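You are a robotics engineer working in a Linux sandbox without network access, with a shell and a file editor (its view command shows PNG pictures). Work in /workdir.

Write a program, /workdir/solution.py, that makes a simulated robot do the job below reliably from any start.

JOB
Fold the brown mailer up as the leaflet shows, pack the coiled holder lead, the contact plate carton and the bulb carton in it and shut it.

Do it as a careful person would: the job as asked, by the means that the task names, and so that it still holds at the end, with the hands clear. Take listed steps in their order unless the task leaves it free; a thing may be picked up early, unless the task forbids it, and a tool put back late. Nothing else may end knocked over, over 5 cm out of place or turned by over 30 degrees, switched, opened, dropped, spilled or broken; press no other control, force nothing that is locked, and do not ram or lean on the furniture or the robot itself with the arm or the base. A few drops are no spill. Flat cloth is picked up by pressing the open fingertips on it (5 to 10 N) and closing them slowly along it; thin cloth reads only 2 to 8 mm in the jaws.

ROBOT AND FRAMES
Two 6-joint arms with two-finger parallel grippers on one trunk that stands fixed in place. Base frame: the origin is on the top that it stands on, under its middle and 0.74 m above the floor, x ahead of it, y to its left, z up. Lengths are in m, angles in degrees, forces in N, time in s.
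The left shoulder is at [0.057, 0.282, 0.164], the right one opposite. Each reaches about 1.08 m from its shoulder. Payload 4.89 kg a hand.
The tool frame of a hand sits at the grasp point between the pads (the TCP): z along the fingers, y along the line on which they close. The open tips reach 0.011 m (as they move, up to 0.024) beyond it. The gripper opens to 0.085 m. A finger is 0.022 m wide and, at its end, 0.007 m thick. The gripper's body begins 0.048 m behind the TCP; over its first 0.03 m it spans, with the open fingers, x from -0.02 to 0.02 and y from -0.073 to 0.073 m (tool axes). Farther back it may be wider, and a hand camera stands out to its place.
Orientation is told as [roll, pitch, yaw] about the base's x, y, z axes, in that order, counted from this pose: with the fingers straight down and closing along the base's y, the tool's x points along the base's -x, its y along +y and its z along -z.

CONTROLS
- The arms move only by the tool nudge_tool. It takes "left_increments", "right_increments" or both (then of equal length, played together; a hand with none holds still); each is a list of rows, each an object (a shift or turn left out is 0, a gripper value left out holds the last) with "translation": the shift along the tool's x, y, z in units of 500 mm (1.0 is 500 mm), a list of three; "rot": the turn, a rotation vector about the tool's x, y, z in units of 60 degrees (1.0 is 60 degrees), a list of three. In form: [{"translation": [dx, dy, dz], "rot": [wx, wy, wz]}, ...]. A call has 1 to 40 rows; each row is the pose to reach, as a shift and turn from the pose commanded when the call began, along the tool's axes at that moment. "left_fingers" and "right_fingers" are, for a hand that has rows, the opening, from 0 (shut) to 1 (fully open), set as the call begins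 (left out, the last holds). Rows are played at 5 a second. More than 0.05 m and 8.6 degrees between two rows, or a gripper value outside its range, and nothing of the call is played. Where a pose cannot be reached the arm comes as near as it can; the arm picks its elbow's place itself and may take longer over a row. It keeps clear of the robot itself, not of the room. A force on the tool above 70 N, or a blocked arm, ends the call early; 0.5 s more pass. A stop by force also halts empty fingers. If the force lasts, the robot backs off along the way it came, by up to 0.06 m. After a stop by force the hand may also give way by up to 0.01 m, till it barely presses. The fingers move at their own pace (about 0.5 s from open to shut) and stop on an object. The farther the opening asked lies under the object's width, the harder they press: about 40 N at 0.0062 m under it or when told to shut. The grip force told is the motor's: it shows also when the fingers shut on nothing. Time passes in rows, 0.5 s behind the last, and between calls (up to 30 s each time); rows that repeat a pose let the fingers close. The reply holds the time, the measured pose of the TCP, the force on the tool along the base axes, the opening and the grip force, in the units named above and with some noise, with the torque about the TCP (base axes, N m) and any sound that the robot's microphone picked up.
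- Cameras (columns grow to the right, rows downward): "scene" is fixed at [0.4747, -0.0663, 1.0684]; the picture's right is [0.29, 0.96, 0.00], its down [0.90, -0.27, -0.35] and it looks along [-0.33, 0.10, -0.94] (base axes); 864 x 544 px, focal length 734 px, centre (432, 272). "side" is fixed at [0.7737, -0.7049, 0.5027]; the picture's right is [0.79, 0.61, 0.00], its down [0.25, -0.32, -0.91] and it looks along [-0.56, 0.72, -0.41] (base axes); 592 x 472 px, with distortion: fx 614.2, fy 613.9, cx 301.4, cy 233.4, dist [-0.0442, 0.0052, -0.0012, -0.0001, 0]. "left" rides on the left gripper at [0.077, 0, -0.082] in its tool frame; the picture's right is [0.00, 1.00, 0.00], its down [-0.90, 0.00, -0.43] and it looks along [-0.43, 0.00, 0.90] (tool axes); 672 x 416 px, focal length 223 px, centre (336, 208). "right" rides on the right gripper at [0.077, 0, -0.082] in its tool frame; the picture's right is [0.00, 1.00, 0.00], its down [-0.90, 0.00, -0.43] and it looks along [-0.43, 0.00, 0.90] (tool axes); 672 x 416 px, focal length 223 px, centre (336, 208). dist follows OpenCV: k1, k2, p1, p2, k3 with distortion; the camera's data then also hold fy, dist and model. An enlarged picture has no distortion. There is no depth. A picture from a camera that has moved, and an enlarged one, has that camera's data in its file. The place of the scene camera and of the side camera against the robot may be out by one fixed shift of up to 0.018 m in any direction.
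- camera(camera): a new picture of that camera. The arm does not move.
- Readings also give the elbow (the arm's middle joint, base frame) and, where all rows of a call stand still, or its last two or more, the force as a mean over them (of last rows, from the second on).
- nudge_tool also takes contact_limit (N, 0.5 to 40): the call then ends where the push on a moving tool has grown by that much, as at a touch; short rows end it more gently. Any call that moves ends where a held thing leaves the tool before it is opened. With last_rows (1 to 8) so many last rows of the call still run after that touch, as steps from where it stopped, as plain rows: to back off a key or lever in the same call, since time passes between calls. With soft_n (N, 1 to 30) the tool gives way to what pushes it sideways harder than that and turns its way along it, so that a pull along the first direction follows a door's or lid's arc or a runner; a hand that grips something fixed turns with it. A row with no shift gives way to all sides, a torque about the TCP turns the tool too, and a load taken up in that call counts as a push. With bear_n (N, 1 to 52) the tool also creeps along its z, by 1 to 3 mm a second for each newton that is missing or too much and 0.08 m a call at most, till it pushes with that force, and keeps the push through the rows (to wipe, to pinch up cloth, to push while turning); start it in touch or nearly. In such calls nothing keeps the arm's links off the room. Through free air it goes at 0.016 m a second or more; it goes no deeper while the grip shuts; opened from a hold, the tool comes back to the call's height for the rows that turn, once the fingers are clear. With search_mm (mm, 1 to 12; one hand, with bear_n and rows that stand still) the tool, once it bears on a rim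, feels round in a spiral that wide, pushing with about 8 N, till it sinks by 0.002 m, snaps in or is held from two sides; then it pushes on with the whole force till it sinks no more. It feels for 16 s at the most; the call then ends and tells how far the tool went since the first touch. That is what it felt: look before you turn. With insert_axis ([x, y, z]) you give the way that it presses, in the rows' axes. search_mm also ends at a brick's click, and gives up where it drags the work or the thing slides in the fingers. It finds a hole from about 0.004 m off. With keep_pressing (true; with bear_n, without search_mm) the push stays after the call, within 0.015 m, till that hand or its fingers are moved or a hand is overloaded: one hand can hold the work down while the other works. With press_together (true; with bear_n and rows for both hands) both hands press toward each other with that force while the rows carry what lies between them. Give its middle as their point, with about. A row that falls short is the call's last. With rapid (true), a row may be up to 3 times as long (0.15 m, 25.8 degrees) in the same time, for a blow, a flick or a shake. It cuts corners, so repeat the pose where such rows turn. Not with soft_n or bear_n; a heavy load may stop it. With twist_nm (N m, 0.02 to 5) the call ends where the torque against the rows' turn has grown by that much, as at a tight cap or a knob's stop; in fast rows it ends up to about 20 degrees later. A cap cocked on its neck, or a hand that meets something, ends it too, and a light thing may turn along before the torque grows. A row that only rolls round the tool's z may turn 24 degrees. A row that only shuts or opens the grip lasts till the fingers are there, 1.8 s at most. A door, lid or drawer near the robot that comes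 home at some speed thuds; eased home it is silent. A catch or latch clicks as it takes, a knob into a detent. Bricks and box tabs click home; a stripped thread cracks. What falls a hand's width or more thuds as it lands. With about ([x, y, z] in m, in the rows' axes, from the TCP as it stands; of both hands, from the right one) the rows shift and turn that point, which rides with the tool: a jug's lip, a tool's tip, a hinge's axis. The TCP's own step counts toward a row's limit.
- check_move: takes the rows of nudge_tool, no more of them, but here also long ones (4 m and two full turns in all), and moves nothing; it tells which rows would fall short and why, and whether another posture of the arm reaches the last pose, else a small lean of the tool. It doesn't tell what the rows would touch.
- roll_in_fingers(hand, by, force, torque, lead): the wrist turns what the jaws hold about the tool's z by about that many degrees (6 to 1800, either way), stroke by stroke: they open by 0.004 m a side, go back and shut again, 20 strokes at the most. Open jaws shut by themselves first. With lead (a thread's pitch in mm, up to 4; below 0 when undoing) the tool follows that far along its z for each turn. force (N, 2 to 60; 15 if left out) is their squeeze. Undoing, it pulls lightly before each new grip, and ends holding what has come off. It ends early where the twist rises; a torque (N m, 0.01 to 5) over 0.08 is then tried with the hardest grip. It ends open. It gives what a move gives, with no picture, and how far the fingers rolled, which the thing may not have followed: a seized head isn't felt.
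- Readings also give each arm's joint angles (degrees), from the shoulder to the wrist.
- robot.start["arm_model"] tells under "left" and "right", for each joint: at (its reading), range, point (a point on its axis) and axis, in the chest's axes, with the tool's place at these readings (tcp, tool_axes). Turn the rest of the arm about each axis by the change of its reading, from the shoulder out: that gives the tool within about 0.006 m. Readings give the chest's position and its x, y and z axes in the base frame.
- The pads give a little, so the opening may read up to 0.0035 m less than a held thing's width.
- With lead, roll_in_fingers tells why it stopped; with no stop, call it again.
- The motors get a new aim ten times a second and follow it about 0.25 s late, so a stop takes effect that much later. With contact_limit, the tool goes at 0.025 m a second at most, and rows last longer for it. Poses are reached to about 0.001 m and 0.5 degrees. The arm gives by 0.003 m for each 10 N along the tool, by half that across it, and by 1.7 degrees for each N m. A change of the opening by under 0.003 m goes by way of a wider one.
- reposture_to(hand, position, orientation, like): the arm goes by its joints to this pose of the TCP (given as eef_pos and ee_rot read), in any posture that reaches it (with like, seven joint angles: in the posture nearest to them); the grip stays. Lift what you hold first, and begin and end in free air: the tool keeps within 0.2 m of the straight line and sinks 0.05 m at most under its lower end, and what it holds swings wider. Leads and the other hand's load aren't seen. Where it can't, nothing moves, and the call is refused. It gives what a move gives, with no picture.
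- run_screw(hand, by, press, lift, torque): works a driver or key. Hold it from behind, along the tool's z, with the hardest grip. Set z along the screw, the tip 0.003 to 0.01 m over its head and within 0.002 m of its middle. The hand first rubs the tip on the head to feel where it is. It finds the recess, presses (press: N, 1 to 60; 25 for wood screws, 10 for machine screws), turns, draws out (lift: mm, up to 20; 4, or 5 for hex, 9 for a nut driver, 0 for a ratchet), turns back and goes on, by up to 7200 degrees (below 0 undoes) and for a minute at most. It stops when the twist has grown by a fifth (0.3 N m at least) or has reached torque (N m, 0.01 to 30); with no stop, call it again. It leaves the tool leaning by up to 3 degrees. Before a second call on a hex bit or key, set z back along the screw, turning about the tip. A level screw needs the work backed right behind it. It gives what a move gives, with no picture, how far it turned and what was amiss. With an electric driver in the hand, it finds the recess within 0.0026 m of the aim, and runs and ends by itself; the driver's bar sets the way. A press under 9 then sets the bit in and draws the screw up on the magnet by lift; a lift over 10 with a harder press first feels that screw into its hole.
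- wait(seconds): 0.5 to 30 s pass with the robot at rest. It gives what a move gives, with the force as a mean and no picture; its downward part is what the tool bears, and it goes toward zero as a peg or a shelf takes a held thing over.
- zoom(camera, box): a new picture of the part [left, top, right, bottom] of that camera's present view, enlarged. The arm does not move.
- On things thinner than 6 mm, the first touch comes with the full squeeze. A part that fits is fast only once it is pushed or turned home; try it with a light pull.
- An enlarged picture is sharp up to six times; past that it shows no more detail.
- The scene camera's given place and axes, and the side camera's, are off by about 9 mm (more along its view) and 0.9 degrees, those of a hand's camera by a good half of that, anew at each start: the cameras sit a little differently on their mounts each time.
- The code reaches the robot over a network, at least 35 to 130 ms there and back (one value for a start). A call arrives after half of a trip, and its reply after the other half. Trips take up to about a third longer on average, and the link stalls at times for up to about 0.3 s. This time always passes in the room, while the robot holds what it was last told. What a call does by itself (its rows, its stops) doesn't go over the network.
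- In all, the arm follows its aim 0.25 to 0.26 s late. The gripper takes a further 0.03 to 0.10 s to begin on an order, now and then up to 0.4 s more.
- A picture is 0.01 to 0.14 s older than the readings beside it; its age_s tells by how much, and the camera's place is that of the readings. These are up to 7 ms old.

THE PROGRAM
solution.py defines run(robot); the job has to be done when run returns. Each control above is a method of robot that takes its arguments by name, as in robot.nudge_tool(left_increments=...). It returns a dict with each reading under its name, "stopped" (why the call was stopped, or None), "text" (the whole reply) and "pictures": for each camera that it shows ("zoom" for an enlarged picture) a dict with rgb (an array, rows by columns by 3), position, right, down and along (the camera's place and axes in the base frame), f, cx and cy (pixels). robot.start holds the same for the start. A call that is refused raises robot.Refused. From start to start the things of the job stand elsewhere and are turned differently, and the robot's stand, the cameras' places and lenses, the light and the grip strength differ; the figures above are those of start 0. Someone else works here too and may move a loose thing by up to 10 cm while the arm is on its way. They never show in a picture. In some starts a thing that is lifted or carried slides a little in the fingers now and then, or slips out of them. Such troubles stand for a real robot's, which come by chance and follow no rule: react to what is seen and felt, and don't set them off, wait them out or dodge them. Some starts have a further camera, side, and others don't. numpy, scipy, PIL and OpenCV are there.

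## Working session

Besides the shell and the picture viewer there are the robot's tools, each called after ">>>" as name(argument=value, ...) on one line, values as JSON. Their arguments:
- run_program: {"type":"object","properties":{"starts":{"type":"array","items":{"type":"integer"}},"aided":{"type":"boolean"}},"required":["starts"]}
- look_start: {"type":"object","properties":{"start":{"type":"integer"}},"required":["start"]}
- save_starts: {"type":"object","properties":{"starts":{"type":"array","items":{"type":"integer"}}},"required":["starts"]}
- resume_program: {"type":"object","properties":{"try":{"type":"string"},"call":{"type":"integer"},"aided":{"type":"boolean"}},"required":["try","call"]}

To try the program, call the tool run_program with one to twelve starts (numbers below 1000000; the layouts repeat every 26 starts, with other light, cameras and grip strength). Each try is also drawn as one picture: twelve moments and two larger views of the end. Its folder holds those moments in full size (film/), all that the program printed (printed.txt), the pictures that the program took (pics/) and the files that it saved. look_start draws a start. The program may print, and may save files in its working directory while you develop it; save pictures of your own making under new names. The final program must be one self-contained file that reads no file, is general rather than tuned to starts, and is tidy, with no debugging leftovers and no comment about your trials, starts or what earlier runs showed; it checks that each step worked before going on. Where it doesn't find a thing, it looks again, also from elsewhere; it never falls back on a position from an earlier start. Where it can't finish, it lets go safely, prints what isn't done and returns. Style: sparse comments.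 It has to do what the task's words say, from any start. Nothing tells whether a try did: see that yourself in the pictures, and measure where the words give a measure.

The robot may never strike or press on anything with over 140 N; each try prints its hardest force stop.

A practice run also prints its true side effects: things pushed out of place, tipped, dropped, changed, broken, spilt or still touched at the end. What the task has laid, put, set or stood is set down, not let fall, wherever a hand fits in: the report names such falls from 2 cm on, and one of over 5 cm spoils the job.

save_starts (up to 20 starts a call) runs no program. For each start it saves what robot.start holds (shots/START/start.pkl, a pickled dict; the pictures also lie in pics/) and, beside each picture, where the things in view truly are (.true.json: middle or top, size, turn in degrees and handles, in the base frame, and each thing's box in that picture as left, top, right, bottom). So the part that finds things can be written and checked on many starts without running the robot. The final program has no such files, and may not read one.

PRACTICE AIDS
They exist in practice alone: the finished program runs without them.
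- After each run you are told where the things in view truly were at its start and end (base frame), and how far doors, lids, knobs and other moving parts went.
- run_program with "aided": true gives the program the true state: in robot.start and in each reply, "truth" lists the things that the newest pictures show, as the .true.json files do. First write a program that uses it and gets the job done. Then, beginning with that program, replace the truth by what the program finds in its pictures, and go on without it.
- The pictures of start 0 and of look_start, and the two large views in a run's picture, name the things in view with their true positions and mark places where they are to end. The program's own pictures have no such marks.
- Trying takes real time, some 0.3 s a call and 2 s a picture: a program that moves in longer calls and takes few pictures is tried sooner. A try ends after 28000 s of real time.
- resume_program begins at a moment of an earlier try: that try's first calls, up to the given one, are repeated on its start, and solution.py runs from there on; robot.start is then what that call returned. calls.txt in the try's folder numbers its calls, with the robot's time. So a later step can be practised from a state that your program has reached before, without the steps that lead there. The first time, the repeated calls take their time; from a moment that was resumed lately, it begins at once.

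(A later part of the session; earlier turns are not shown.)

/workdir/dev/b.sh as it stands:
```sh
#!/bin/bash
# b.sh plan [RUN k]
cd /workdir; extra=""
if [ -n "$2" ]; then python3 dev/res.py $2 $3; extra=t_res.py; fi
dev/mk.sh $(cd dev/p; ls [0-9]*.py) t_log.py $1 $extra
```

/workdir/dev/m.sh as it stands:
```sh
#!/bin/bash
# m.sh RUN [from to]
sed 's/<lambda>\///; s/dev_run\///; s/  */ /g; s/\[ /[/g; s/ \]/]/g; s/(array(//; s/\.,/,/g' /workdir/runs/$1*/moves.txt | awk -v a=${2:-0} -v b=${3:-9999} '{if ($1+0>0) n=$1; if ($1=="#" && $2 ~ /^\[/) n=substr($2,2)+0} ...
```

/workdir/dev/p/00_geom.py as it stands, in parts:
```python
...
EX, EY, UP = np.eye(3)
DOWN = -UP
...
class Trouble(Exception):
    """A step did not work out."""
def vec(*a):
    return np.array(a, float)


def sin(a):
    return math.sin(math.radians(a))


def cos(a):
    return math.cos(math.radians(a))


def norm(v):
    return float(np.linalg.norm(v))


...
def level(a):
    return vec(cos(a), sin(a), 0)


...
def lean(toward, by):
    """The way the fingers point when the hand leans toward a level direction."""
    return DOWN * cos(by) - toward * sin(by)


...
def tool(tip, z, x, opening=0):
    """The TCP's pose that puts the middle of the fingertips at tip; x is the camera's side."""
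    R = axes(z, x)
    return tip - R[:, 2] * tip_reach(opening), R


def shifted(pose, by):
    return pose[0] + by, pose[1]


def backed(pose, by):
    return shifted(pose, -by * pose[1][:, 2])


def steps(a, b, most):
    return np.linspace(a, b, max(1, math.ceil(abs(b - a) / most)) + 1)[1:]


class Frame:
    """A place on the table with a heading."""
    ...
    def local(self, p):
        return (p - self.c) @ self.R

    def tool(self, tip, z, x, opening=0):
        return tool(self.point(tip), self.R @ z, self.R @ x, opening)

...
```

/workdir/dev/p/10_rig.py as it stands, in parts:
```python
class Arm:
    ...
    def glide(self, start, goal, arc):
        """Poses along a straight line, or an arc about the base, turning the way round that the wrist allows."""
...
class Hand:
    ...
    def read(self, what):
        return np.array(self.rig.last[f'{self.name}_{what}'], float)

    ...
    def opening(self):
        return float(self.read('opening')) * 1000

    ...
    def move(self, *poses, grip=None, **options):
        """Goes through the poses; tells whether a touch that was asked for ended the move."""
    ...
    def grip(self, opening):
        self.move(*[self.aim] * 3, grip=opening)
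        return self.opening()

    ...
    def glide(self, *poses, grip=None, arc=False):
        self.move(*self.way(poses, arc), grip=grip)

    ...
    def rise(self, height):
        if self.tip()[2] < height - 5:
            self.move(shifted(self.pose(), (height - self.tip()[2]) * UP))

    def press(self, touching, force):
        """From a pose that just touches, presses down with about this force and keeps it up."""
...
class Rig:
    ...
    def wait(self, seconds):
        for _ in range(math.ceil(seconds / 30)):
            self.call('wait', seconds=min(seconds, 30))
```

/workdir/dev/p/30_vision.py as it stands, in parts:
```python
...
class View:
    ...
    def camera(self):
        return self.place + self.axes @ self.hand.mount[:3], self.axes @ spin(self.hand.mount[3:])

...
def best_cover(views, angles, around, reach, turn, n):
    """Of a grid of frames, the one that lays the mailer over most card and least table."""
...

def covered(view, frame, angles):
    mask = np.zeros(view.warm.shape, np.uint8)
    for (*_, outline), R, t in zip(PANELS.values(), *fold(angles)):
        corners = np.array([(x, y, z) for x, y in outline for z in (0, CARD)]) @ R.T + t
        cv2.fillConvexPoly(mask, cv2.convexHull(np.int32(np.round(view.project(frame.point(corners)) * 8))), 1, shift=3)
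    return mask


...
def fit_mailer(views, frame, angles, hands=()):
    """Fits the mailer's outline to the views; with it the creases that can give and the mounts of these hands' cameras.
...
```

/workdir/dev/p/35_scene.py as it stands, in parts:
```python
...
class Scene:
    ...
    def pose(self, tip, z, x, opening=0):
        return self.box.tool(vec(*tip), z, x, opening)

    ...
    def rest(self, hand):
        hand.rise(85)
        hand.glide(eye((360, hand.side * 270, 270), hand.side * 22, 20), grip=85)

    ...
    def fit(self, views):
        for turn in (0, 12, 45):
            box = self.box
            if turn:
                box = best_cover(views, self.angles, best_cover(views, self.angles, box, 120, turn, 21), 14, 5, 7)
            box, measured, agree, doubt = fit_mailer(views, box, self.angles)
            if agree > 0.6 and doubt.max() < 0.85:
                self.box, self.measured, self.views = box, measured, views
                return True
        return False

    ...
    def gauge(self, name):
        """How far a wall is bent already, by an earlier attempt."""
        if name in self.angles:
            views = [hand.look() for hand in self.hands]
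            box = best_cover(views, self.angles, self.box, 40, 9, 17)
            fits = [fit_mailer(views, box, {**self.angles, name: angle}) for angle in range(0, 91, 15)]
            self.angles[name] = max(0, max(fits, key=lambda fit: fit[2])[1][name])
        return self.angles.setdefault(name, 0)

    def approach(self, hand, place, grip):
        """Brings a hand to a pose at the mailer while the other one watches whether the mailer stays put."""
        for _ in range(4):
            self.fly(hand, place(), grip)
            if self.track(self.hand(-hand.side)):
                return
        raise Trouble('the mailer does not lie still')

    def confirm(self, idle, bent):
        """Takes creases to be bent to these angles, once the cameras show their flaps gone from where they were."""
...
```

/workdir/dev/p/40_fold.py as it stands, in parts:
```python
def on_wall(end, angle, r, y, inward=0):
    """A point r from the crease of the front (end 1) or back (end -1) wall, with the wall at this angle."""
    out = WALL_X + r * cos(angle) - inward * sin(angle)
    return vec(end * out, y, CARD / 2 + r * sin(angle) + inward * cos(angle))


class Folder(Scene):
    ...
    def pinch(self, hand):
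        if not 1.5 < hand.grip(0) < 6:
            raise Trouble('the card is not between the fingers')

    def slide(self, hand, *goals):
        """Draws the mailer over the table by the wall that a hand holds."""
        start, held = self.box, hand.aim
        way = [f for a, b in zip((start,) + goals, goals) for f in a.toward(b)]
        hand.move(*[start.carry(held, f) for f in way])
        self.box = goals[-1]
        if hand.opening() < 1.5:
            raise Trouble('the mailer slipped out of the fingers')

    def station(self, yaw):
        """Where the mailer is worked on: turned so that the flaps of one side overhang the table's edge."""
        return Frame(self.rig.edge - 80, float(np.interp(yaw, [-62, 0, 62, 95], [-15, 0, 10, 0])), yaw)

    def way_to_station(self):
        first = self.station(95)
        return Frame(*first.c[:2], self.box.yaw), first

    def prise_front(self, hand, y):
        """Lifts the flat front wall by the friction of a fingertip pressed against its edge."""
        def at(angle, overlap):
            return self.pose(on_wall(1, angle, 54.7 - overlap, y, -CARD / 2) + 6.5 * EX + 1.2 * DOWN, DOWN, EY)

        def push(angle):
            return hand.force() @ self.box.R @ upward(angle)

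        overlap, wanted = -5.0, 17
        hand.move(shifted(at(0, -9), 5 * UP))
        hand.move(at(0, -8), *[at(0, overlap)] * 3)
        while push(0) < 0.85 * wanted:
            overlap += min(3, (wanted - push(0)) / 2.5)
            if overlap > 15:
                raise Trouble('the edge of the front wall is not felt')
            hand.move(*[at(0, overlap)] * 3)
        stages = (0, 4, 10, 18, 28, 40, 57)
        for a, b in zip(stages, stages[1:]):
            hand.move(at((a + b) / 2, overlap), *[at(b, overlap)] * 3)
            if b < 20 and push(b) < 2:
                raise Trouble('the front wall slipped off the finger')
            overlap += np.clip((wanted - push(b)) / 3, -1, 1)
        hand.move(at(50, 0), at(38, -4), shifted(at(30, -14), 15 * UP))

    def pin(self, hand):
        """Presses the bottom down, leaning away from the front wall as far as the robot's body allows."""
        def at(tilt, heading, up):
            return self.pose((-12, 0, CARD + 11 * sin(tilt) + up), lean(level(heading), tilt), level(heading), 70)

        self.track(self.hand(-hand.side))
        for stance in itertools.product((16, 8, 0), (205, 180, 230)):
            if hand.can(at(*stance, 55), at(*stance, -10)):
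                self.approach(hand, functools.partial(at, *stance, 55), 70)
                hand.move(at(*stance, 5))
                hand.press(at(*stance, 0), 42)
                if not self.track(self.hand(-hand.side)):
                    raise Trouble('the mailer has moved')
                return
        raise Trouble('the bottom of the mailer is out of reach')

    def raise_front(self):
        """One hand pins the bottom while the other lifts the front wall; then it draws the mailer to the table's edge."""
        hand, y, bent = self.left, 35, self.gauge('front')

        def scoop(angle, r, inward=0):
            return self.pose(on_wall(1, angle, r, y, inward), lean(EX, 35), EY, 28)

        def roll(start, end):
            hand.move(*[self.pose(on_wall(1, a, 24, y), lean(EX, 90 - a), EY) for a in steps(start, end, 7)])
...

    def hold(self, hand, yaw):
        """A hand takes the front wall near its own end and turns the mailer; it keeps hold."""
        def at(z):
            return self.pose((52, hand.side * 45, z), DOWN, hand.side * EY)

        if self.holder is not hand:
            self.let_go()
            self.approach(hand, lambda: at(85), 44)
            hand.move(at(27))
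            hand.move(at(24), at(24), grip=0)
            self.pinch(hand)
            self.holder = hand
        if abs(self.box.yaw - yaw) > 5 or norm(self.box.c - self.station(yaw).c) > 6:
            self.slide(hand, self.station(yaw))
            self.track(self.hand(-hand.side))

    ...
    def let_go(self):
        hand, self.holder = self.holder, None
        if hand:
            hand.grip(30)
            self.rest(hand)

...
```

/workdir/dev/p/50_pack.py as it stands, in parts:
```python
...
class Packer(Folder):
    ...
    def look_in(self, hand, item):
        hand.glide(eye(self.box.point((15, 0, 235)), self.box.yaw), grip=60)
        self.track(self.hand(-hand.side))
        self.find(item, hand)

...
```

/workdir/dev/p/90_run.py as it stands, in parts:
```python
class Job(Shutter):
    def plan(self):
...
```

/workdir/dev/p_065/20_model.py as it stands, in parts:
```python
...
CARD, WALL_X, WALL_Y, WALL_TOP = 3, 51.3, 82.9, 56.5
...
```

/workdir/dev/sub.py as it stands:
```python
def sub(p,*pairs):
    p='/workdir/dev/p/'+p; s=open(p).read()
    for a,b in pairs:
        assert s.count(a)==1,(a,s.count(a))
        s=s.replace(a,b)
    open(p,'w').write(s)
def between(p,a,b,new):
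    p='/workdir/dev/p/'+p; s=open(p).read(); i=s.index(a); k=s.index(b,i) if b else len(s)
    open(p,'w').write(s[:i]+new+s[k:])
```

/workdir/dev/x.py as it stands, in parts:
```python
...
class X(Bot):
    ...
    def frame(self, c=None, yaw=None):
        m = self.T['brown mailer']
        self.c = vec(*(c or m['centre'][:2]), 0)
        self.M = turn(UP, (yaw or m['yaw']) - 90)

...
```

```bash
cd /workdir; W=190 dev/m.sh 068_start14 95 135
```

```text
95 approach/fly r [-11.8 1.7 61.5] F[0.4 -0.4 0.] o70.3 g0
# [97] fit r2 [237.4 -1.1 26.9] d [0. 0.2 0.] agree 0.78 [0.2 0.2 0.1] front=0
# true [0.237, -0.002, 0.002] 27.0
98 raise_front/pin r [-11.7 -0.4 10.7] F[-0.3 -0.8 -1.] o70.3 g0
99 pin/press r [-13.2 -0.8 5.9] F[0.6 0.3 3.] o70.3 g0
100 pin/press r [-13. -0.8 5.8] F[-0.9 -1.1 10.4] o72.3 g4
101 pin/press r [-13.1 -0.7 5.4] F[-2.5 -1.8 18.7] o75.1 g8
102 pin/press r [-13. -0.7 5.3] F[-1. -1.7 24.9] o77.1 g12
103 pin/press r [-12.8 -0.7 4.4] F[-1.8 -2. 32.6] o81.3 g18
104 pin/press r [-12.3 -0.2 2.3] F[2. 0.1 28.1] o88.1 g16
105 pin/press r [-12.3 -0.5 2.2] F[-1.2 1.8 37.4] o88.1 g16
# [106] fit l1 [237.2 -2.2 26.9] d [-0.1 -1.1 0.1] agree 0.84 [0.3 0.3 0.1] front=-0
# true [0.237, -0.003, 0.002] 27.0
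107 logged/raise_front l [123.9 35. 69.1] F[-0.7 -0.3 0.1] o0.0 g16 r [-11.6 0.4 2.2] F[-0.3 2.5 36.9] o88.1 g16
108 raise_front/prise_front l [121.6 34.9 4.4] F[-0.9 0.8 -0.2] o0.0 g17 r [-11.6 0.5 2.2] F[0.9 0.6 36.5] o88.1 g16
# [109] STOP stopped in row 3 (left hand): the force on the tool passed its limit at 70 N (the readings
109 raise_front/prise_front l [120.7 35.2 0.1] F[0.5 1.7 3.5] o0.0 g17 r [-10.7 1.1 4.3] F[-2.4 -0.7 15.] o76.1 g7
#TROUBLE 2 call 109 raise_front:829/prise_front:786/move:260 the left hand was stopped in row 3 (left hand): the force on the tool passed its limit at 70 N (the readings are from after the s
110 withdraw/back_off l [120.8 35.1 0.6] F[0.6 -0.1 1.1] o14.3 g0 r [-10.7 1.1 4.4] F[-1.7 -0.8 15.5] o76.1 g8
111 withdraw/back_off l [118.7 36.7 59.7] F[-0.2 0.3 -0.6] o14.3 g0 r [-10.7 1.1 4.3] F[-1.8 -0.7 16.2] o76.1 g8
112 withdraw/back_off r [-12. 0.8 9.] F[-0.1 -0.1 0.4] o85.4 g0
113 withdraw/back_off r [-26.9 -6.3 60.4] F[0.7 0.9 -0.5] o85.4 g0
114 rest/rise l [121.2 34. 85.8] F[0.3 -0.3 0.1] o14.3 g0
115 withdraw/rest l [219.8 191.1 149.4] F[-0.2 -0.1 -0.5] o85.1 g0
116 rest/rise r [-26.5 -6.1 85.3] F[0.1 -0.9 -0.7] o85.4 g0
117 withdraw/rest r [-21.4 -285.1 149.3] F[-0.2 0.2 1.] o85.4 g0
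# [119] fit r2 [237.7 -1.5 26.7] d [0.4 0.7 -0.2] agree 0.83 [0.1 0.2 0.1] front=1
# true [0.238, -0.002, 0.002] 27.0
# [119] fit r2 [237.7 -1.5 26.7] d [0.4 0.7 -0.2] agree 0.83 [0.1 0.2 0.1] front=1
# true [0.238, -0.002, 0.002] 27.0
# [119] fit r2 [237.5 -1.4 26.8] d [0.3 0.8 -0.2] agree 0.68 [0.2 0.2 0.1] front=32
# true [0.238, -0.002, 0.002] 27.0
# [119] fit r2 [237.6 -1.4 26.8] d [0.4 0.8 -0.2] agree 0.71 [0.2 0.2 0.1] front=44
# true [0.238, -0.002, 0.002] 27.0
# [119] fit r2 [237.6 -1.4 26.8] d [0.4 0.9 -0.2] agree 0.57 [0.2 0.2 0.1] front=61
# true [0.238, -0.002, 0.002] 27.0
# [119] fit r2 [237.6 -1.4 26.8] d [0.4 0.9 -0.2] agree 0.59 [0.2 0.2 0.1] front=75
# true [0.238, -0.002, 0.002] 27.0
# [119] fit r2 [237.6 -1.4 26.8] d [0.4 0.9 -0.2] agree 0.59 [0.2 0.2 0.1] front=90
# true [0.238, -0.002, 0.002] 27.0
# [121] fit r2 [237.7 -1.5 26.7] d [0.5 0.8 -0.2] agree 0.82 [0.1 0.2 0.1] front=1
# true [0.238, -0.002, 0.002] 27.0
123 approach/fly r [-11.3 -0.1 60.9] F[-0. -0.2 -0.2] o69.7 g0
# [125] fit r2 [237.8 -1.4 26.8] d [0. 0.1 0.1] agree 0.79 [0.2 0.2 0.1] front=1
# true [0.238, -0.002, 0.002] 27.0
126 raise_front/pin r [-10.5 -1.1 10.7] F[-0.3 -0.1 -1.1] o69.7 g0
127 pin/press r [-12.2 0.8 6.1] F[1.5 -0.9 4.7] o70.9 g2
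128 pin/press r [-12.2 1.3 5.7] F[2.6 0.2 12.9] o72.5 g4
129 pin/press r [-12.3 1.7 5.6] F[-0.6 -1.9 21.2] o75.4 g10
130 pin/press r [-12.2 1.3 5.4] F[2.3 -1. 26.] o77.3 g13
131 pin/press r [-12.6 1.4 4.9] F[0.5 -1.4 33.2] o80.3 g17
132 pin/press r [-11.7 1.7 2.4] F[4.7 -0.3 28.] o87.8 g16
133 pin/press r [-11.7 1.7 2.2] F[3.7 -3. 36.9] o87.8 g16
# [134] fit l1 [237.3 -2. 26.9] d [-0.4 -0.6 0.1] agree 0.83 [0.3 0.3 0.1] front=0
# true [0.237, -0.002, 0.002] 27.0
135 logged/raise_front l [125.5 33.6 71.1] F[-0.2 -1. 0.2] o0.0 g17 r [-10.9 1.9 2.2] F[4.2 -0.5 39.] o87.8 g16
```

```bash
cd /workdir; grep -n "==\|TROUBLE\|spot" runs/068_start14/log.txt | cut -c1-190
```

```text
1:== 0 find the mailer and the things at call 0
4:   [19] spot coile r8 [  94.8 -271.9    0. ]   true (array([  94., -273.,    9.]), 113.0)
5:   [19] spot conta r8 [ 97.9 235.6 -46.1]   true (array([ 98., 234.,  10.]), -46.0)
6:   [19] spot bulb  r8 [261.5 218.9 -16.3]   true (array([261., 217.,  14.]), -17.0)
7:== 1 make room for the flaps at call 19
8:   [27] spot bulb  l1 [261.6 218.7 -16.9]   true (array([261., 217.,  14.]), -17.0)
9:   [36] spot bulb  l1 [267.6 272.7 -35.9]   true (array([265., 270.,  14.]), -36.0)
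10:   [47] spot conta l1 [ 99.2 234.7 -45.5]   true (array([ 98., 234.,  10.]), -46.0)
11:   [56] spot conta l1 [235.5 370.3 -15.4]   true (array([234., 369.,  10.]), -16.0)
12:   [75] spot coile r1 [  94.6 -269.4    0. ]   true (array([  94., -273.,    9.]), 113.0)
13:   [84] spot coile r1 [ 235.2 -328.2    0. ]   true (array([ 234., -330.,    9.]), 79.0)
14:== 2 raise the front wall at call 91
22:TROUBLE 2 call 109 raise_front:829/prise_front:786/move:260 the left hand was stopped in row 3 (left hand): the force on the tool passed its limit at 70 N (the readings are from after the
48:== 3 raise the back wall at call 168
51:TROUBLE 3 call 176 raise_back:862/pinch:757 the card is not between the fingers
74:== 4 fold the first pair of ears at call 204
81:== 5 close the first side wall at call 228
83:== 6 fold the second pair of ears at call 254
90:== 7 close the second side wall at call 282
92:== 8 bend the first wing at call 317
97:== 9 bend the second wing at call 331
106:== 10 turn the mailer for packing at call 358
111:== 11 pack the coiled holder lead at call 366
112:   [369] spot coile r1 [ 235.2 -328.5    0. ]   true (array([ 234., -330.,    9.]), 79.0)
116:   [383] spot coile r1 None   true (array([272., -26.,  12.]), 42.0)
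117:   [392] spot coile r4 [271.9 -25.8   0. ] local [  3.3 -28.8] true (array([272., -26.,  12.]), 42.0)
118:== 12 pack the contact plate carton at call 393
119:   [396] spot conta l1 [235.5 369.9 -16.2]   true (array([234., 369.,  10.]), -16.0)
124:   [412] spot conta l1 [260.3  47.7  -0.8] local [-8.2 45. ] true (array([259.,  45.,  13.]), -1.0)
125:== 13 pack the bulb carton at call 413
126:   [416] spot bulb  l1 [267.3 273.1 -36.1]   true (array([265., 270.,  14.]), -36.0)
133:TROUBLE 13 call 440 pack:1193/put_in:1182 the bulb carton does not go into the tray
134:   [454] spot bulb  l1 [271.4 275.5 -35.9]   true (array([269., 273.,  14.]), -36.0)
141:TROUBLE 13 call 474 pack:1193/put_in:1182 the bulb carton does not go into the tray
142:   [489] spot bulb  l1 [272.9 277.4 -35.8]   true (array([270., 275.,  14.]), -36.0)
149:TROUBLE 13 call 517 pack:1193/put_in:1182 the bulb carton does not go into the tray
```

```bash
cd /workdir; W=200 dev/m.sh 068_start17 95 132
```

```text
96 approach/fly r [-12.2 -0.2 60.4] F[1. -0.4 0.2] o70.2 g0
# [98] fit r2 [237.8 7.9 -8.8] d [0.4 -0. 0.1] agree 0.81 [0.1 0.2 0.] front=0
# true [0.236, 0.009, 0.002] -9.0
99 raise_front/pin r [-11.2 1.2 11.4] F[1.3 0.1 0.] o70.2 g0
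100 pin/press r [-12.8 0.2 6.1] F[1. 0.7 2.6] o70.7 g0
101 pin/press r [-12.7 -0.5 5.6] F[-0.8 -1.3 11.1] o71.5 g4
102 pin/press r [-12.9 -0.1 5.6] F[0.9 -1.4 20.5] o73.0 g9
103 pin/press r [-12.6 -0.3 5.2] F[-0. -2.5 29.] o75.0 g14
104 pin/press r [-13.1 0.1 5.] F[-0. -3.9 34.] o76.8 g17
105 pin/press r [-12. -0. 2.] F[4. -2.5 30.1] o88.2 g16
106 pin/press r [-12.1 0.1 1.8] F[5.5 -3.4 32.1] o88.2 g16
107 pin/press r [-12.1 0.2 1.7] F[5. -5.8 40.2] o88.2 g16
# [108] fit l1 [236.9 7.2 -8.9] d [-0.9 -0.7 -0.1] agree 0.82 [0.2 0.3 0.1] front=-1
# true [0.236, 0.008, 0.002] -9.0
109 logged/raise_front l [126.1 36.3 70.4] F[0.3 -0.4 0.3] o0.0 g16 r [-11.5 1.1 1.7] F[4.3 -6.3 39.5] o88.2 g15
110 raise_front/prise_front l [121.7 35.4 3.7] F[0.1 -0.1 -0.1] o0.0 g17 r [-11.5 1.2 1.7] F[4.9 -4.7 39.2] o88.2 g15
111 raise_front/prise_front l [117.3 35. -1.2] F[-0.3 -0.1 0.2] o0.0 g17 r [-11.5 1.2 1.7] F[4.8 -5.4 39.6] o88.2 g15
112 raise_front/prise_front l [114.8 34.4 -0.2] F[1. -0.6 1.9] o0.0 g17 r [-11.5 1.2 1.7] F[4.7 -5.6 39.9] o88.2 g15
113 raise_front/prise_front l [111.8 34.8 -0.1] F[3.1 -0.6 5.1] o0.0 g17 r [-11.5 1.2 1.7] F[5. -5.2 39.8] o88.2 g15
114 raise_front/prise_front l [110.8 34.8 0.1] F[6.5 1.1 6.2] o0.0 g17 r [-11.6 1.2 1.7] F[4.4 -5.4 39.6] o88.2 g15
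115 raise_front/prise_front l [109.3 35.2 -0.2] F[13.2 2.3 2.7] o0.0 g17 r [-12.2 1.6 1.8] F[2.9 -4.6 39.7] o88.2 g15
116 raise_front/prise_front l [108.3 35.7 -0.2] F[14.3 1.9 2.2] o0.0 g17 r [-12.6 1.3 1.8] F[2.3 -3.6 39.5] o88.2 g15
117 raise_front/prise_front l [107.9 35.7 -0.2] F[16.7 3.7 4.] o0.0 g17 r [-12.9 1.4 1.8] F[1.1 -3.7 40.1] o88.2 g15
118 raise_front/prise_front l [107.5 35.8 1.] F[14.5 3.1 0.1] o0.0 g17 r [-13.1 1.4 1.8] F[0.4 -3.2 39.8] o88.2 g15
119 raise_front/prise_front l [106.8 35.5 5.6] F[15.9 4.4 0.] o0.0 g17 r [-13.4 1.2 1.7] F[-0.4 -3.3 40.] o88.2 g16
120 raise_front/prise_front l [105.2 35.7 12.2] F[16.2 4.7 0.3] o0.0 g17 r [-13.8 1.3 1.7] F[-1.7 -3.6 40.2] o88.2 g16
121 raise_front/prise_front l [102.3 35.7 20.] F[16. 2.6 2.1] o0.0 g16 r [-13.9 1.2 1.7] F[-2.1 -3.2 40.3] o88.2 g15
122 raise_front/prise_front l [97.6 35.8 29.] F[15.5 2.8 4.7] o0.0 g17 r [-14. 1.3 1.7] F[-2.4 -3.8 40.] o88.2 g15
123 raise_front/prise_front l [88.6 35.6 38.8] F[16.4 5.1 11.7] o0.0 g17 r [-14.1 1.3 1.6] F[-3.2 -3.1 40.1] o88.2 g16
124 raise_front/prise_front l [117.3 34.8 46.6] F[-0. 0.3 0.3] o0.0 g17 r [-14.1 1.3 1.6] F[-2.2 -3.5 39.9] o88.2 g15
125 logged/raise_front l [112. 35.3 43.5] F[-0.6 0. -0.6] o28.0 g0 r [-14.1 1.3 1.6] F[-3.4 -2.4 39.9] o88.2 g15
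# [126] STOP stopped in row 4 (right hand): the force on the tool passed its limit at 70 N (the reading
126 logged/raise_front l [74.3 36.2 42.6] F[0.6 0.2 0.1] o28.0 g0 r [-15. 1.2 2.9] F[-0.1 -1.4 4.2] o79.1 g4
#TROUBLE 2 call 126 raise_front:832/move:260 the left hand was stopped in row 4 (right hand): the force on the tool passed its limit at 70 N (the readings are from after the stop)
127 withdraw/back_off l [74.7 36.3 43.9] F[0.1 0.1 0.1] o42.1 g0 r [-14.9 1.5 2.9] F[-2.4 -0.2 11.4] o74.2 g5
128 withdraw/back_off l [108.2 35.6 94.5] F[0.5 0.4 -0.4] o42.1 g0 r [-14.8 1.5 2.9] F[-2.8 0.3 10.5] o74.2 g5
129 withdraw/back_off r [-15.8 1.2 7.8] F[0.1 0.2 0.6] o85.0 g0
130 withdraw/back_off r [-29.5 -5.8 59.7] F[-0.2 -0.3 0.2] o85.0 g0
131 withdraw/rest l [71. 273.4 150.8] F[0.1 -0.7 -0.3] o85.0 g0
132 rest/rise r [-29.1 -5.7 85.8] F[0.8 -0.1 0.1] o85.0 g0
```

```bash
cd /workdir; W=200 dev/m.sh 068_start14 366 425
```

```text
# [366] fit r2 [268. 2.7 -0.3] d [-0.8 -0.7 -0.] agree 0.97 [0.1 0.1 0.1] front=88 back=86 lid=-4 wing+=97 wing-=97 fe-=90 be-=90 fe+=90 be+=90
# true [0.268, 0.002, 0.002] 0.0 rt=92 lt=89 rfe=89 lfe=89 ro=90 rw=93 lo=90 lw=92 ri=88 li=90 rbe=89
#== 11 pack the coiled holder lead at call 366
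368 put_in/take r [4. -320.5 93.4] F[-0.6 0.3 0.6] o71.2 g0
# [369] spot coile r1 [235.2 -328.5 0.] true [234, -330, 9.]), 79.0)
370 put_in/take r [-17.2 -328.6 57.] F[-0.1 0.3 0.6] o71.2 g0
371 put_in/take r [-33.7 -331.7 13.2] F[-0.2 0.3 -0.1] o71.2 g0
372 put_in/take r [-36.5 -332.5 9.7] F[0.1 0.1 0.] o48.3 g12
373 put_in/take r [-18.4 -328.4 52.4] F[0.4 0.1 0.4] o48.3 g13
374 pack/put_in r [9.3 -199.7 50.4] F[0.2 -0.2 1.] o48.3 g13
# [376] fit r2 [268.7 2.9 -0.3] d [0.7 0.3 -0.] agree 0.95 [0.2 0.1 0.1] front=89 back=85 lid=-4 wing+=93 wing-=97 fe-=90 be-=90 fe+=90 be+=90
# true [0.268, 0.002, 0.002] 0.0 lt=89 lo=90 lfe=89 li=90 lbe=89 lw=92 F=90 B=84 lid=-3 rt=92 rfe=89
# [377] STOP stopped in row 10 (right hand): the held thing left the tool; the commanded pose is now th
377 pack/put_in r [-6.6 -25.3 79.8] F[0.3 -0.3 -0.1] o41.6 g0
378 pack/put_in r [-5.7 -25.1 78.9] F[-0. 0.3 -0.3] o41.6 g0
379 pack/put_in r [-17.4 -34.3 36.3] F[0. -1. 0.3] o41.6 g0
380 pack/put_in r [9.7 -199.2 49.9] F[-0.2 0.7 0.6] o41.6 g0
381 rest/rise r [8.6 -199.1 84.9] F[-0.4 -0.4 -0.2] o41.6 g0
382 put_in/rest r [82. -267.4 150.3] F[0. -0.5 0.6] o85.3 g0
# [383] spot coile r1 None true [272, -26, 12.]), 42.0)
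384 look_round/rest r [81.5 -268.6 150.3] F[-0.7 -1. 0.4] o85.3 g0
386 look_round/fly r [35.4 -42.1 244.2] F[0.2 -0.2 -0.1] o85.3 g0
388 look_round/fly r [7.7 -44.8 245.3] F[0.7 0.6 -0.2] o85.3 g0
390 look_round/fly r [-31.3 24.8 247.6] F[-0.1 -0.5 -0.3] o85.3 g0
392 look_round/rest r [79.8 -267. 150.4] F[0.8 0.1 -0.4] o85.3 g0
# [392] spot coile r4 [271.9 -25.8 0.] local [3.3 -28.8] true [272, -26, 12.]), 42.0)
393 pack/rest r [81. -267.6 149.6] F[0.7 -0.3 -0.6] o85.3 g0
#== 12 pack the contact plate carton at call 393
395 put_in/take l [-0.4 356.8 89.9] F[-0.4 -0.2 0.2] o56.2 g0
# [396] spot conta l1 [235.5 369.9 -16.2] true [234, 369, 10.]), -16.0)
397 put_in/take l [-22.2 363.7 56.5] F[0.2 -0.2 -0.2] o56.2 g0
398 put_in/take l [-37.4 368.9 14.1] F[-0.1 -0. -0.6] o56.2 g0
399 put_in/take l [-39.5 368.2 10.2] F[-0.6 -0.2 3.4] o31.7 g12
400 put_in/take l [-22.3 363.3 52.4] F[-0.6 -0. -0.4] o31.7 g12
401 pack/put_in l [8.3 199.6 46.4] F[0.8 -0.6 -0.9] o31.7 g12
# [403] fit r2 [268.5 2.3 -0.3] d [-0.2 -0.6 -0.1] agree 0.95 [0.2 0.1 0.1] front=89 back=86 lid=-4 wing+=98 wing-=93 fe-=90 be-=90 fe+=90 be+=90
# true [0.268, 0.002, 0.002] 0.0 rt=92 ro=90 rfe=89 ri=88 rbe=89 rw=93 F=90 B=84 lid=-3 lt=89 lfe=89
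404 pack/put_in l [-0.1 31.5 78.4] F[0.4 -0.5 0.1] o31.7 g12
405 pack/put_in l [-12.5 40.4 35.3] F[0.5 -0.1 -0.3] o31.7 g12
406 set_down/lower l [-13.6 41.2 18.] F[-0.7 -0.7 1.6] o31.7 g12
407 put_in/set_down l [-13. 40.8 17.3] F[-0.2 -0. 0.1] o39.2 g0
408 put_in/set_down l [30.9 16.1 85.4] F[-0.3 0.5 0.3] o39.2 g0
409 put_in/look_in l [40.6 -1.2 113.9] F[-0.9 0.7 0.1] o59.8 g0
# [411] fit r2 [268.3 2.7 -0.3] d [-0.2 0.3 0.] agree 0.91 [0.2 0.1 0.1] front=89 back=85 lid=-3 wing+=96 wing-=94 fe-=90 be-=90 fe+=90 be+=90
# true [0.268, 0.002, 0.002] 0.0 F=90 lid=-3 lt=89 lw=92 rt=92 rw=93 lfe=89 rfe=89 li=90 ri=88
# [412] spot conta l1 [260.3 47.7 -0.8] local [-8.2 45.] true [259, 45, 13.]), -1.0)
413 pack/rest l [79.1 262.8 152.3] F[0. -0.1 0.5] o85.1 g0
#== 13 pack the bulb carton at call 413
415 put_in/take l [35.9 243.9 96.8] F[-0. 0.9 -0.7] o52.0 g0
# [416] spot bulb l1 [267.3 273.1 -36.1] true [265, 270, 14.]), -36.0)
417 put_in/take l [20.7 255.1 64.] F[0. -0.6 0.2] o52.0 g0
418 put_in/take l [2.9 264.5 23.4] F[0.8 -0.1 0.2] o52.0 g0
419 put_in/take l [4.5 266.1 20.1] F[-0. 0.2 0.5] o27.7 g12
420 put_in/take l [18.8 256.2 63.] F[0.5 0.1 -0.1] o27.7 g12
421 pack/put_in l [22.9 198.2 59.3] F[-0.5 0.1 -0.6] o27.7 g12
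# [423] fit r2 [268.5 2.5 -0.3] d [0.2 -0.2 -0.] agree 0.94 [0.2 0.1 0.1] front=89 back=86 lid=-4 wing+=98 wing-=93 fe-=90 be-=90 fe+=90 be+=90
# true [0.268, 0.002, 0.002] 0.0 rt=92 rfe=89 ro=90 ri=88 rbe=89 rw=93 F=90 B=84 lid=-3 lt=89 lfe=89
424 pack/put_in l [16.5 3.1 82.] F[-0.4 0.5 -0.2] o27.7 g12
425 pack/put_in l [4.4 2.4 41.] F[0.3 -0.9 4.2] o27.7 g12
```

```bash
cd /workdir; ls runs/068_start14; cat runs/068_start14/printed.txt | cut -c1-250 | tail -20; sed -n 370,385p runs/068_start14/calls.txt | cut -c1-260; grep -l "held thing" runs/06[5-8]*/log.txt; grep -h "held thing" -B0 runs/06[5-8]*/moves.txt -A1 | grep -v "^#\|^--" | awk '{print $2}' | sort | uniq -c
```

```text
calls.txt
dev.pkl
film
film.png
log.txt
moves.txt
pics
printed.txt
solution.py
TROUBLE 2 call 109 raise_front:829/prise_front:786/move:260
Trying to raise the front wall: the left hand was stopped in row 3 (left hand): the force on the tool passed its limit at 70 N (the readings are from after the stop).
TROUBLE 3 call 176 raise_back:862/pinch:757
Trying to raise the back wall: the card is not between the fingers.
TROUBLE 13 call 440 pack:1193/put_in:1182
Trying to pack the bulb carton: the bulb carton does not go into the tray.
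TROUBLE 13 call 474 pack:1193/put_in:1182
Trying to pack the bulb carton: the bulb carton does not go into the tray.
TROUBLE 13 call 517 pack:1193/put_in:1182
Trying to pack the bulb carton: the bulb carton does not go into the tray.
GAVE UP 13
370 679.2 s nudge_tool
371 681.6 s nudge_tool
372 683.3 s nudge_tool
373 684.4 s nudge_tool
374 686.4 s nudge_tool
375 686.4 s camera
376 686.5 s camera
377 690.4 s nudge_tool
378 691.2 s nudge_tool
379 693.5 s nudge_tool
380 696.3 s nudge_tool
381 697.1 s nudge_tool
382 699.1 s nudge_tool
383 699.2 s camera
384 700.0 s nudge_tool
385 700.1 s camera
runs/065_start11/log.txt
runs/065_start2/log.txt
runs/065_start23/log.txt
runs/066_start0/log.txt
runs/066_start1/log.txt
runs/066_start3/log.txt
runs/066_start4/log.txt
runs/066_start6/log.txt
runs/066_start8/log.txt
runs/067_start1/log.txt
runs/067_start10/log.txt
runs/067_start13/log.txt
runs/067_start15/log.txt
runs/067_start4/log.txt
runs/067_start5/log.txt
runs/067_start7/log.txt
runs/068_start12/log.txt
runs/068_start14/log.txt
runs/068_start16/log.txt
runs/068_start17/log.txt
runs/068_start5/log.txt
runs/068_start9/log.txt
      1 <lambda>/close_side
      2 dev_run/shut
     14 logged/close_side
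     13 logged/shut
      1 pack/put_in
      6 raise_front/rise
     17 rest/rise
```

```bash
cd /workdir
cat dev/mk.sh; cat > solution.py <<'E'
def run(robot):
    r = robot.camera(camera='scene')
E
```

```text
#!/bin/bash
cd /workdir/dev/p; cat "$@" > ../../solution.py; python3 -m py_compile ../../solution.py && echo built
```

>>> resume_program(try="068_start14", call=382, aided=true)

```text
start 14: the program ran to its end; ended at 699 s after 1 calls; force stops 1, the hardest at 70 N; side effects: none; picture: runs/069_start14/film.png
truly, at the start (base frame, m): brown mailer middle [0.237, -0.002, 0.002], turned 117.0 degrees; coiled holder lead middle [0.094, -0.273, 0.009], turned 113.0 degrees; brown mailer inside top [0.233, -0.004, 0.003], turned 117.0 degrees; contact plate carton middle [0.098, 0.234, 0.01], turned -46.0 degrees; bulb carton middle [0.261, 0.217, 0.014], turned -17.0 degrees; brown mailer left front ear middle [0.352, -0.059, 0.002], turned to -0.0 degrees (shut 90.0, open 0.0); brown mailer left inner wall middle [0.314, -0.156, 0.002], turned to -0.0 degrees (shut 90.0, open 0.0); brown mailer left wall top middle [0.301, -0.129, 0.002], turned to -0.0 degrees (shut 90.0, open 0.0); brown mailer left outer wall middle [0.287, -0.101, 0.002], turned to -0.0 degrees (shut 90.0, open 0.0); brown mailer front wall middle [0.307, 0.033, 0.002], turned to 0.0 degrees (shut 90.0, open 0.0)
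truly, at the end (base frame, m): brown mailer middle [0.268, 0.002, 0.002], turned 90.0 degrees; coiled holder lead middle [0.272, -0.026, 0.012], turned 42.0 degrees; brown mailer inside top [0.264, 0.002, 0.003], turned 90.0 degrees; contact plate carton middle [0.234, 0.369, 0.01], turned -16.0 degrees; bulb carton middle [0.265, 0.27, 0.014], turned -36.0 degrees; brown mailer right wall top middle [0.268, 0.082, 0.056], turned to 91.7 degrees (shut 90.0, open 0.0); brown mailer left wall top middle [0.268, -0.078, 0.057], turned to 89.2 degrees (shut 90.0, open 0.0); brown mailer right front ear middle [0.298, 0.082, 0.028], turned to 89.4 degrees (shut 90.0, open 0.0); brown mailer left front ear middle [0.297, -0.078, 0.028], turned to 89.4 degrees (shut 90.0, open 0.0); brown mailer right outer wall middle [0.269, 0.085, 0.029], turned to 89.5 degrees (shut 90.0, open 0.0); brown mailer right lid wing middle [0.223, 0.073, 0.109], turned to 92.8 degrees (shut 90.0, open 0.0); brown mailer left outer wall middle [0.268, -0.082, 0.029], turned to 89.5 degrees (shut 90.0, open 0.0); brown mailer right inner wall middle [0.268, 0.078, 0.03], turned to 87.6 degrees (shut 90.0, open 0.0); brown mailer left lid wing middle [0.222, -0.069, 0.109], turned to 92.2 degrees (shut 90.0, open 0.0); brown mailer left inner wall middle [0.268, -0.075, 0.03], turned to 90.0 degrees (shut 90.0, open 0.0); brown mailer right back ear middle [0.237, 0.082, 0.03], turned to 89.4 degrees (shut 90.0, open 0.0)
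truly, parts that move: brown mailer left front ear turns from 90 (shut) to 0 (open) degrees: -0 at the start, -13.7 to 172 on the way, 89.4 at the end; brown mailer left inner wall turns from 90 (shut) to 0 (open) degrees: -0 at the start, -0.2 to 116.4 on the way, 90 at the end; brown mailer left wall top turns from 90 (shut) to 0 (open) degrees: -0 at the start, -0.6 to 92.3 on the way, 89.2 at the end; brown mailer left outer wall turns from 90 (shut) to 0 (open) degrees: -0 at the start, -2.2 to 91 on the way, 89.5 at the end; brown mailer front wall turns from 90 (shut) to 0 (open) degrees: 0 at the start, 0 to 143 on the way, 89.8 at the end; brown mailer left back ear turns from 90 (shut) to 0 (open) degrees: 0 at the start, -18 to 160.3 on the way, 89.4 at the end; brown mailer left lid wing turns from 90 (shut) to 0 (open) degrees: 0 at the start, -10.4 to 168.9 on the way, 92.2 at the end; brown mailer back wall turns from 90 (shut) to 0 (open) degrees: -0 at the start, -0.1 to 140.2 on the way, 84.1 at the end
```

```bash
cd /workdir
cat > /tmp/e.py <<'E'
exec(open('/workdir/dev/sub.py').read())
sub('40_fold.py',
("""            raise Trouble('the card is not between the fingers')
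""","""            raise Trouble('the card is not between the fingers')

    def check_hold(self, hand):
        if hand.opening() < 1.5:
            raise Trouble('the mailer slipped out of the fingers')
"""),
("""        self.box = goals[-1]
        if hand.opening() < 1.5:
            raise Trouble('the mailer slipped out of the fingers')
""","""        self.box = goals[-1]
        self.check_hold(hand)
"""),
("""    def way_to_station(self):""","""    def stationed(self, yaw):
        return abs(self.box.yaw - yaw) < 5 and norm(self.box.c - self.station(yaw).c) < 6

    def way_to_station(self):"""),
("""        hand.move(shifted(at(0, -9), 5 * UP))
        hand.move(at(0, -8), *[at(0, overlap)] * 3)
""","""        hand.move(shifted(at(0, -9), 6 * UP))
        hand.move(*[shifted(at(0, -9), up * UP) for up in (4, 3, 2.3, 1.7, 1.1, 0.5, 0)], *[at(0, overlap)] * 3)
"""),
("""(-12, 0, CARD + 11 * sin(tilt) + up), lean(level(heading), tilt), level(heading), 70)""","""(-12, 15, CARD + 11 * sin(tilt) + up), lean(level(heading), tilt), level(heading), 46)"""),
("""functools.partial(at, *stance, 55), 70)""","""functools.partial(at, *stance, 55), 46)"""),
("""        if abs(self.box.yaw - yaw) > 5 or norm(self.box.c - self.station(yaw).c) > 6:
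""","""        if not self.stationed(yaw):
"""))
between('40_fold.py','    def raise_front(self):','    def hold(self, hand, yaw):','''    def scoop_front(self, hand, y, bent):
        """One hand pins the bottom while the other lifts the front wall and slides a finger under it."""
        def at(angle, r, inward=0):
            return self.pose(on_wall(1, angle, r, y, inward), lean(EX, 35), EY, 28)

        self.pin(self.right)
        hand.glide(self.pose((125, y, 70), DOWN, EY), grip=0)
        if bent < 18:
            self.prise_front(hand, y)
        bent = max(bent, 27)
        hand.move(backed(at(bent, 55), 20), grip=28)
        hand.move(backed(at(bent, 55), -10), at(max(bent, 42), 45, 6), at(55, 44, 12), at(55, 24, 12))
        hand.move(at(55, 24, 6), at(55, 24), grip=0)
        self.pinch(hand)
        self.right.rise(85)
        self.right.glide(tool(vec(250, -270, 130), DOWN, -EX))

    def raise_front(self):
        """Raises the front wall and draws the mailer to the table's edge by it."""
        hand, y, bent = self.left, 35, self.gauge('front')

        def at(angle):
            return self.pose(on_wall(1, angle, 24, y), lean(EX, 90 - angle), EY)

        if bent < 55:
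            self.scoop_front(hand, y, bent)
        else:
            self.approach(hand, lambda: backed(at(bent), 70), 44)
            hand.move(at(bent))
            self.pinch(hand)
        hand.move(*[at(a) for a in steps(max(bent, 55), 90, 7)])
        self.slide(hand, *self.way_to_station())
        self.rest(self.right)
        hand.move(*[at(a) for a in steps(90, 144, 7)])
        self.rig.wait(30)
        self.check_hold(hand)
        hand.move(*[at(a) for a in steps(144, 88, 7)])
        hand.grip(30)
        self.rest(hand)
        self.confirm(self.right, {'front': 87})

    def raise_back(self):
        """Rolls the back wall up by its ear, which overhangs the table's edge."""
        hand, bent = self.right, self.gauge('back')

        def at(angle, lift=0):
            radial = vec(-cos(angle), 0, sin(angle))
            return self.pose(on_wall(-1, angle, 33, -101) + lift * UP, EY - radial, radial)

        if not self.stationed(95):
            self.hold(self.left, 95)
            self.let_go()
        self.approach(hand, lambda: shifted(backed(at(bent), 60), 100 * UP), 30)
        if not self.stationed(95):
            raise Trouble('the mailer has moved')
        hand.move(backed(at(bent), 60))
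        hand.move(at(bent), at(bent))
        self.pinch(hand)
        hand.move(*[at(a, min(2, a / 10)) for a in steps(bent, 149, 7)])
        self.rig.wait(30)
        self.check_hold(hand)
        hand.move(*[at(a, 1) for a in steps(149, 90, 8)], at(90))
        hand.grip(25)
        hand.move(backed(at(90), 60))
        self.rest(hand)
        self.confirm(hand, {'back': 83, 'lid': 0, ('wing', 1): -3, ('wing', -1): -3})

''')
sub('35_scene.py',
("""            box = self.box
            if turn:
                box = best_cover(views, self.angles, best_cover(views, self.angles, box, 120, turn, 21), 14, 5, 7)
            box, measured""","""            box = seek(views, self.angles, self.box, turn) if turn else self.box
            box, measured"""),
("""            box = best_cover(views, self.angles, self.box, 40, 9, 17)
            fits = [fit_mailer(views, box, {**self.angles, name: angle}) for angle in range(0, 91, 15)]
            self.angles[name] = max(0, max(fits, key=lambda fit: fit[2])[1][name])
""","""            shapes = [{**self.angles, name: angle} for angle in range(0, 91, 15)]
            fits = [fit_mailer(views, seek(views, angles, self.box, 45), angles) for angles in shapes]
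            self.box, measured, _, _ = max(fits, key=lambda fit: fit[2])
            self.angles[name] = max(0, measured[name])
"""))
sub('30_vision.py',("""def covered(view""","""def seek(views, angles, around, turn):
    return best_cover(views, angles, best_cover(views, angles, around, 120, turn, 21), 14, 5, 7)


def covered(view"""))
E
python3 /tmp/e.py
grep -h "fit r2\|fit l2" runs/06[78]*/log.txt | head -0
for r in runs/06[678]_*; do echo -n "$r "; awk '/== 3/{print last; exit} / fit /{last=$0}' $r/log.txt | cut -c1-80; done
cat > dev/p/t_drag.py <<'E'
PROBE = ()
def dev_plan(job):
    def drag(item, dx, dy, force, opening=0, tilt=15):
        def step():
            hand = job.right if item is job.coil else job.left
            job.look_in(hand, item)
            p = job.box.local(item.frame.c) + (CARD + item.size[2] + 11 * sin(tilt)) * UP
            at = lambda q: job.pose(q, lean(EX, tilt), -EX, opening)
            hand.move(at(p + 25 * UP), grip=opening)
            hand.move(*[at(p + u * UP) for u in (10, 6, 4, 2, 0, -2, -4, -6, -8, -10)], contact_limit=2)
            t = hand.pose()
            hand.press(t, force)
            t = hand.aim
            for k in (1, 2, 3):
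                hand.move(*[shifted(t, job.box.R @ vec(dx, dy, 0) * (k - 1 + s) / 3) for s in (0.33, 0.66, 1, 1)])
            hand.move(backed(hand.pose(), 60))
            job.look_in(hand, item)
            job.rest(hand)
        return 'drag', step
    P = job.plan()
    job.coil.frame = Frame(272, -26, 0)
    return [drag(job.coil, -15, -9, 5), P[12], drag(job.plates, 15, 0, 5), drag(job.plates, 0, -15, 5), drag(job.plates, -15, 15, 5, 16)]
E
dev/b.sh t_drag.py 068_start14 11; sed -i "s/'n': 366/'n': 382/" solution.py
```

```text
runs/066_start0    [184] fit r2 [266.9  -0.5  95.3] d [-3.6 -0.5  0.3] agree 0.80 [0.4 0.3 0.1] 
runs/066_start1    [133] fit r2 [217.9   0.   95. ] d [-1.6  0.   0. ] agree 0.85 [0.5 0.2 0.1] 
runs/066_start3    [150] fit r2 [219.   -2.6  95.4] d [-1.5 -2.6  0.4] agree 0.73 [0.5 0.2 0.1] 
runs/066_start4    [153] fit r2 [268.2  -0.1  95.3] d [-2.3 -0.1  0.3] agree 0.77 [0.3 0.2 0.1] 
runs/066_start5 runs/066_start6    [118] fit r2 [269.3   1.3  95.4] d [-1.2  1.3  0.4] agree 0.70 [0.4 0.3 0.1] 
runs/066_start7 runs/066_start8    [174] fit r2 [267.3   0.9  95.1] d [-2.2  0.9  0.1] agree 0.77 [0.4 0.2 0.1] 
runs/067_start1    [133] fit r2 [218.7   0.2  95. ] d [-0.8  0.2  0. ] agree 0.86 [0.3 0.2 0.1] 
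runs/067_start10    [141] fit r2 [271.7   1.5  95.1] d [0.2 1.5 0.1] agree 0.86 [0.3 0.2 0.1] fro
runs/067_start13    [131] fit r2 [219.5  -1.4  95. ] d [-0.  -1.4 -0. ] agree 0.76 [0.4 0.2 0.1] 
runs/067_start15    [175] fit r2 [217.    1.4  94.9] d [-3.5  1.4 -0.1] agree 0.82 [0.3 0.2 0.1] 
runs/067_start4    [152] fit r2 [267.8  -2.3  95.1] d [-2.7 -2.3  0.1] agree 1.01 [0.3 0.2 0.1] 
runs/067_start5 runs/067_start7    [128] fit r2 [269.6  -1.8  94.9] d [ 0.1 -1.8 -0.1] agree 0.93 [0.3 0.2 0.1] 
runs/067_start9 runs/068_start12    [137] fit r2 [267.4  -0.6  95.1] d [-2.1 -0.6  0.1] agree 0.96 [0.3 0.2 0.1] 
runs/068_start14    [168] fit r2 [270.6   1.   95.1] d [0.1 1.  0.1] agree 0.93 [0.3 0.2 0.1] fro
runs/068_start16    [147] fit r2 [266.4  -0.7  95. ] d [-3.1 -0.7  0. ] agree 1.09 [0.3 0.2 0.1] 
runs/068_start17    [184] fit r2 [271.9  -1.1  95.2] d [ 0.4 -1.1  0.2] agree 0.85 [0.3 0.2 0.1] 
runs/068_start5    [96] fit r2 [266.2  -1.7  95.2] d [-4.3 -1.7  0.2] agree 0.80 [0.3 0.2 0.1] f
runs/068_start9    [135] fit r2 [221.1  -1.6  94.7] d [ 0.6 -1.6 -0.3] agree 0.84 [0.4 0.2 0.1] 
resume 068_start14 call 366
built
```

>>> resume_program(try="068_start14", call=382, aided=true)

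```text
start 14: the program ran to its end; ended at 800 s after 89 calls; force stops 0; side effects: none; picture: runs/070_start14/film.png
truly, at the start (base frame, m): brown mailer middle [0.237, -0.002, 0.002], turned 117.0 degrees; coiled holder lead middle [0.094, -0.273, 0.009], turned 113.0 degrees; brown mailer inside top [0.233, -0.004, 0.003], turned 117.0 degrees; contact plate carton middle [0.098, 0.234, 0.01], turned -46.0 degrees; bulb carton middle [0.261, 0.217, 0.014], turned -17.0 degrees; brown mailer left front ear middle [0.352, -0.059, 0.002], turned to -0.0 degrees (shut 90.0, open 0.0); brown mailer left inner wall middle [0.314, -0.156, 0.002], turned to -0.0 degrees (shut 90.0, open 0.0); brown mailer left wall top middle [0.301, -0.129, 0.002], turned to -0.0 degrees (shut 90.0, open 0.0); brown mailer left outer wall middle [0.287, -0.101, 0.002], turned to -0.0 degrees (shut 90.0, open 0.0); brown mailer front wall middle [0.307, 0.033, 0.002], turned to 0.0 degrees (shut 90.0, open 0.0)
truly, at the end (base frame, m): brown mailer middle [0.261, -0.005, 0.002], turned 90.0 degrees; coiled holder lead middle [0.261, -0.035, 0.012], turned 42.0 degrees; brown mailer inside top [0.257, -0.005, 0.003], turned 90.0 degrees; contact plate carton middle [0.251, 0.042, 0.013], turned -1.0 degrees; bulb carton middle [0.265, 0.27, 0.014], turned -36.0 degrees; brown mailer left wall top middle [0.261, -0.085, 0.057], turned to 89.2 degrees (shut 90.0, open 0.0); brown mailer right wall top middle [0.262, 0.076, 0.056], turned to 91.6 degrees (shut 90.0, open 0.0); brown mailer left outer wall middle [0.261, -0.088, 0.029], turned to 89.5 degrees (shut 90.0, open 0.0); brown mailer left lid wing middle [0.216, -0.076, 0.109], turned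 to 92.2 degrees (shut 90.0, open 0.0); brown mailer left inner wall middle [0.261, -0.081, 0.03], turned to 90.1 degrees (shut 90.0, open 0.0); brown mailer right outer wall middle [0.262, 0.079, 0.029], turned to 89.5 degrees (shut 90.0, open 0.0); brown mailer right lid wing middle [0.217, 0.067, 0.109], turned to 92.8 degrees (shut 90.0, open 0.0); brown mailer right inner wall middle [0.262, 0.072, 0.03], turned to 87.6 degrees (shut 90.0, open 0.0); brown mailer left back ear middle [0.229, -0.084, 0.03], turned to 89.4 degrees (shut 90.0, open 0.0); brown mailer right back ear middle [0.23, 0.076, 0.03], turned to 89.4 degrees (shut 90.0, open 0.0); brown mailer front wall middle [0.313, -0.005, 0.029], turned to 89.7 degrees (shut 90.0, open 0.0)
truly, parts that move: brown mailer left front ear turns from 90 (shut) to 0 (open) degrees: -0 at the start, -0 to 89.4 on the way, 89.4 at the end; brown mailer left inner wall turns from 90 (shut) to 0 (open) degrees: -0 at the start, -0 to 90.1 on the way, 90.1 at the end; brown mailer left wall top turns from 90 (shut) to 0 (open) degrees: -0 at the start, -0 to 89.2 on the way, 89.2 at the end; brown mailer left outer wall turns from 90 (shut) to 0 (open) degrees: -0 at the start, -0 to 89.5 on the way, 89.5 at the end; brown mailer front wall turns from 90 (shut) to 0 (open) degrees: 0 at the start, 0 to 89.8 on the way, 89.7 at the end; brown mailer right wall top turns from 90 (shut) to 0 (open) degrees: 91.7 at the start, 91.6 to 91.7 on the way, 91.6 at the end; brown mailer right front ear turns from 90 (shut) to 0 (open) degrees: 89.4 at the start, 89.4 to 89.4 on the way, 89.4 at the end; brown mailer right outer wall turns from 90 (shut) to 0 (open) degrees: 89.5 at the start, 89.5 to 89.5 on the way, 89.5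 at the end
DONE 467
```

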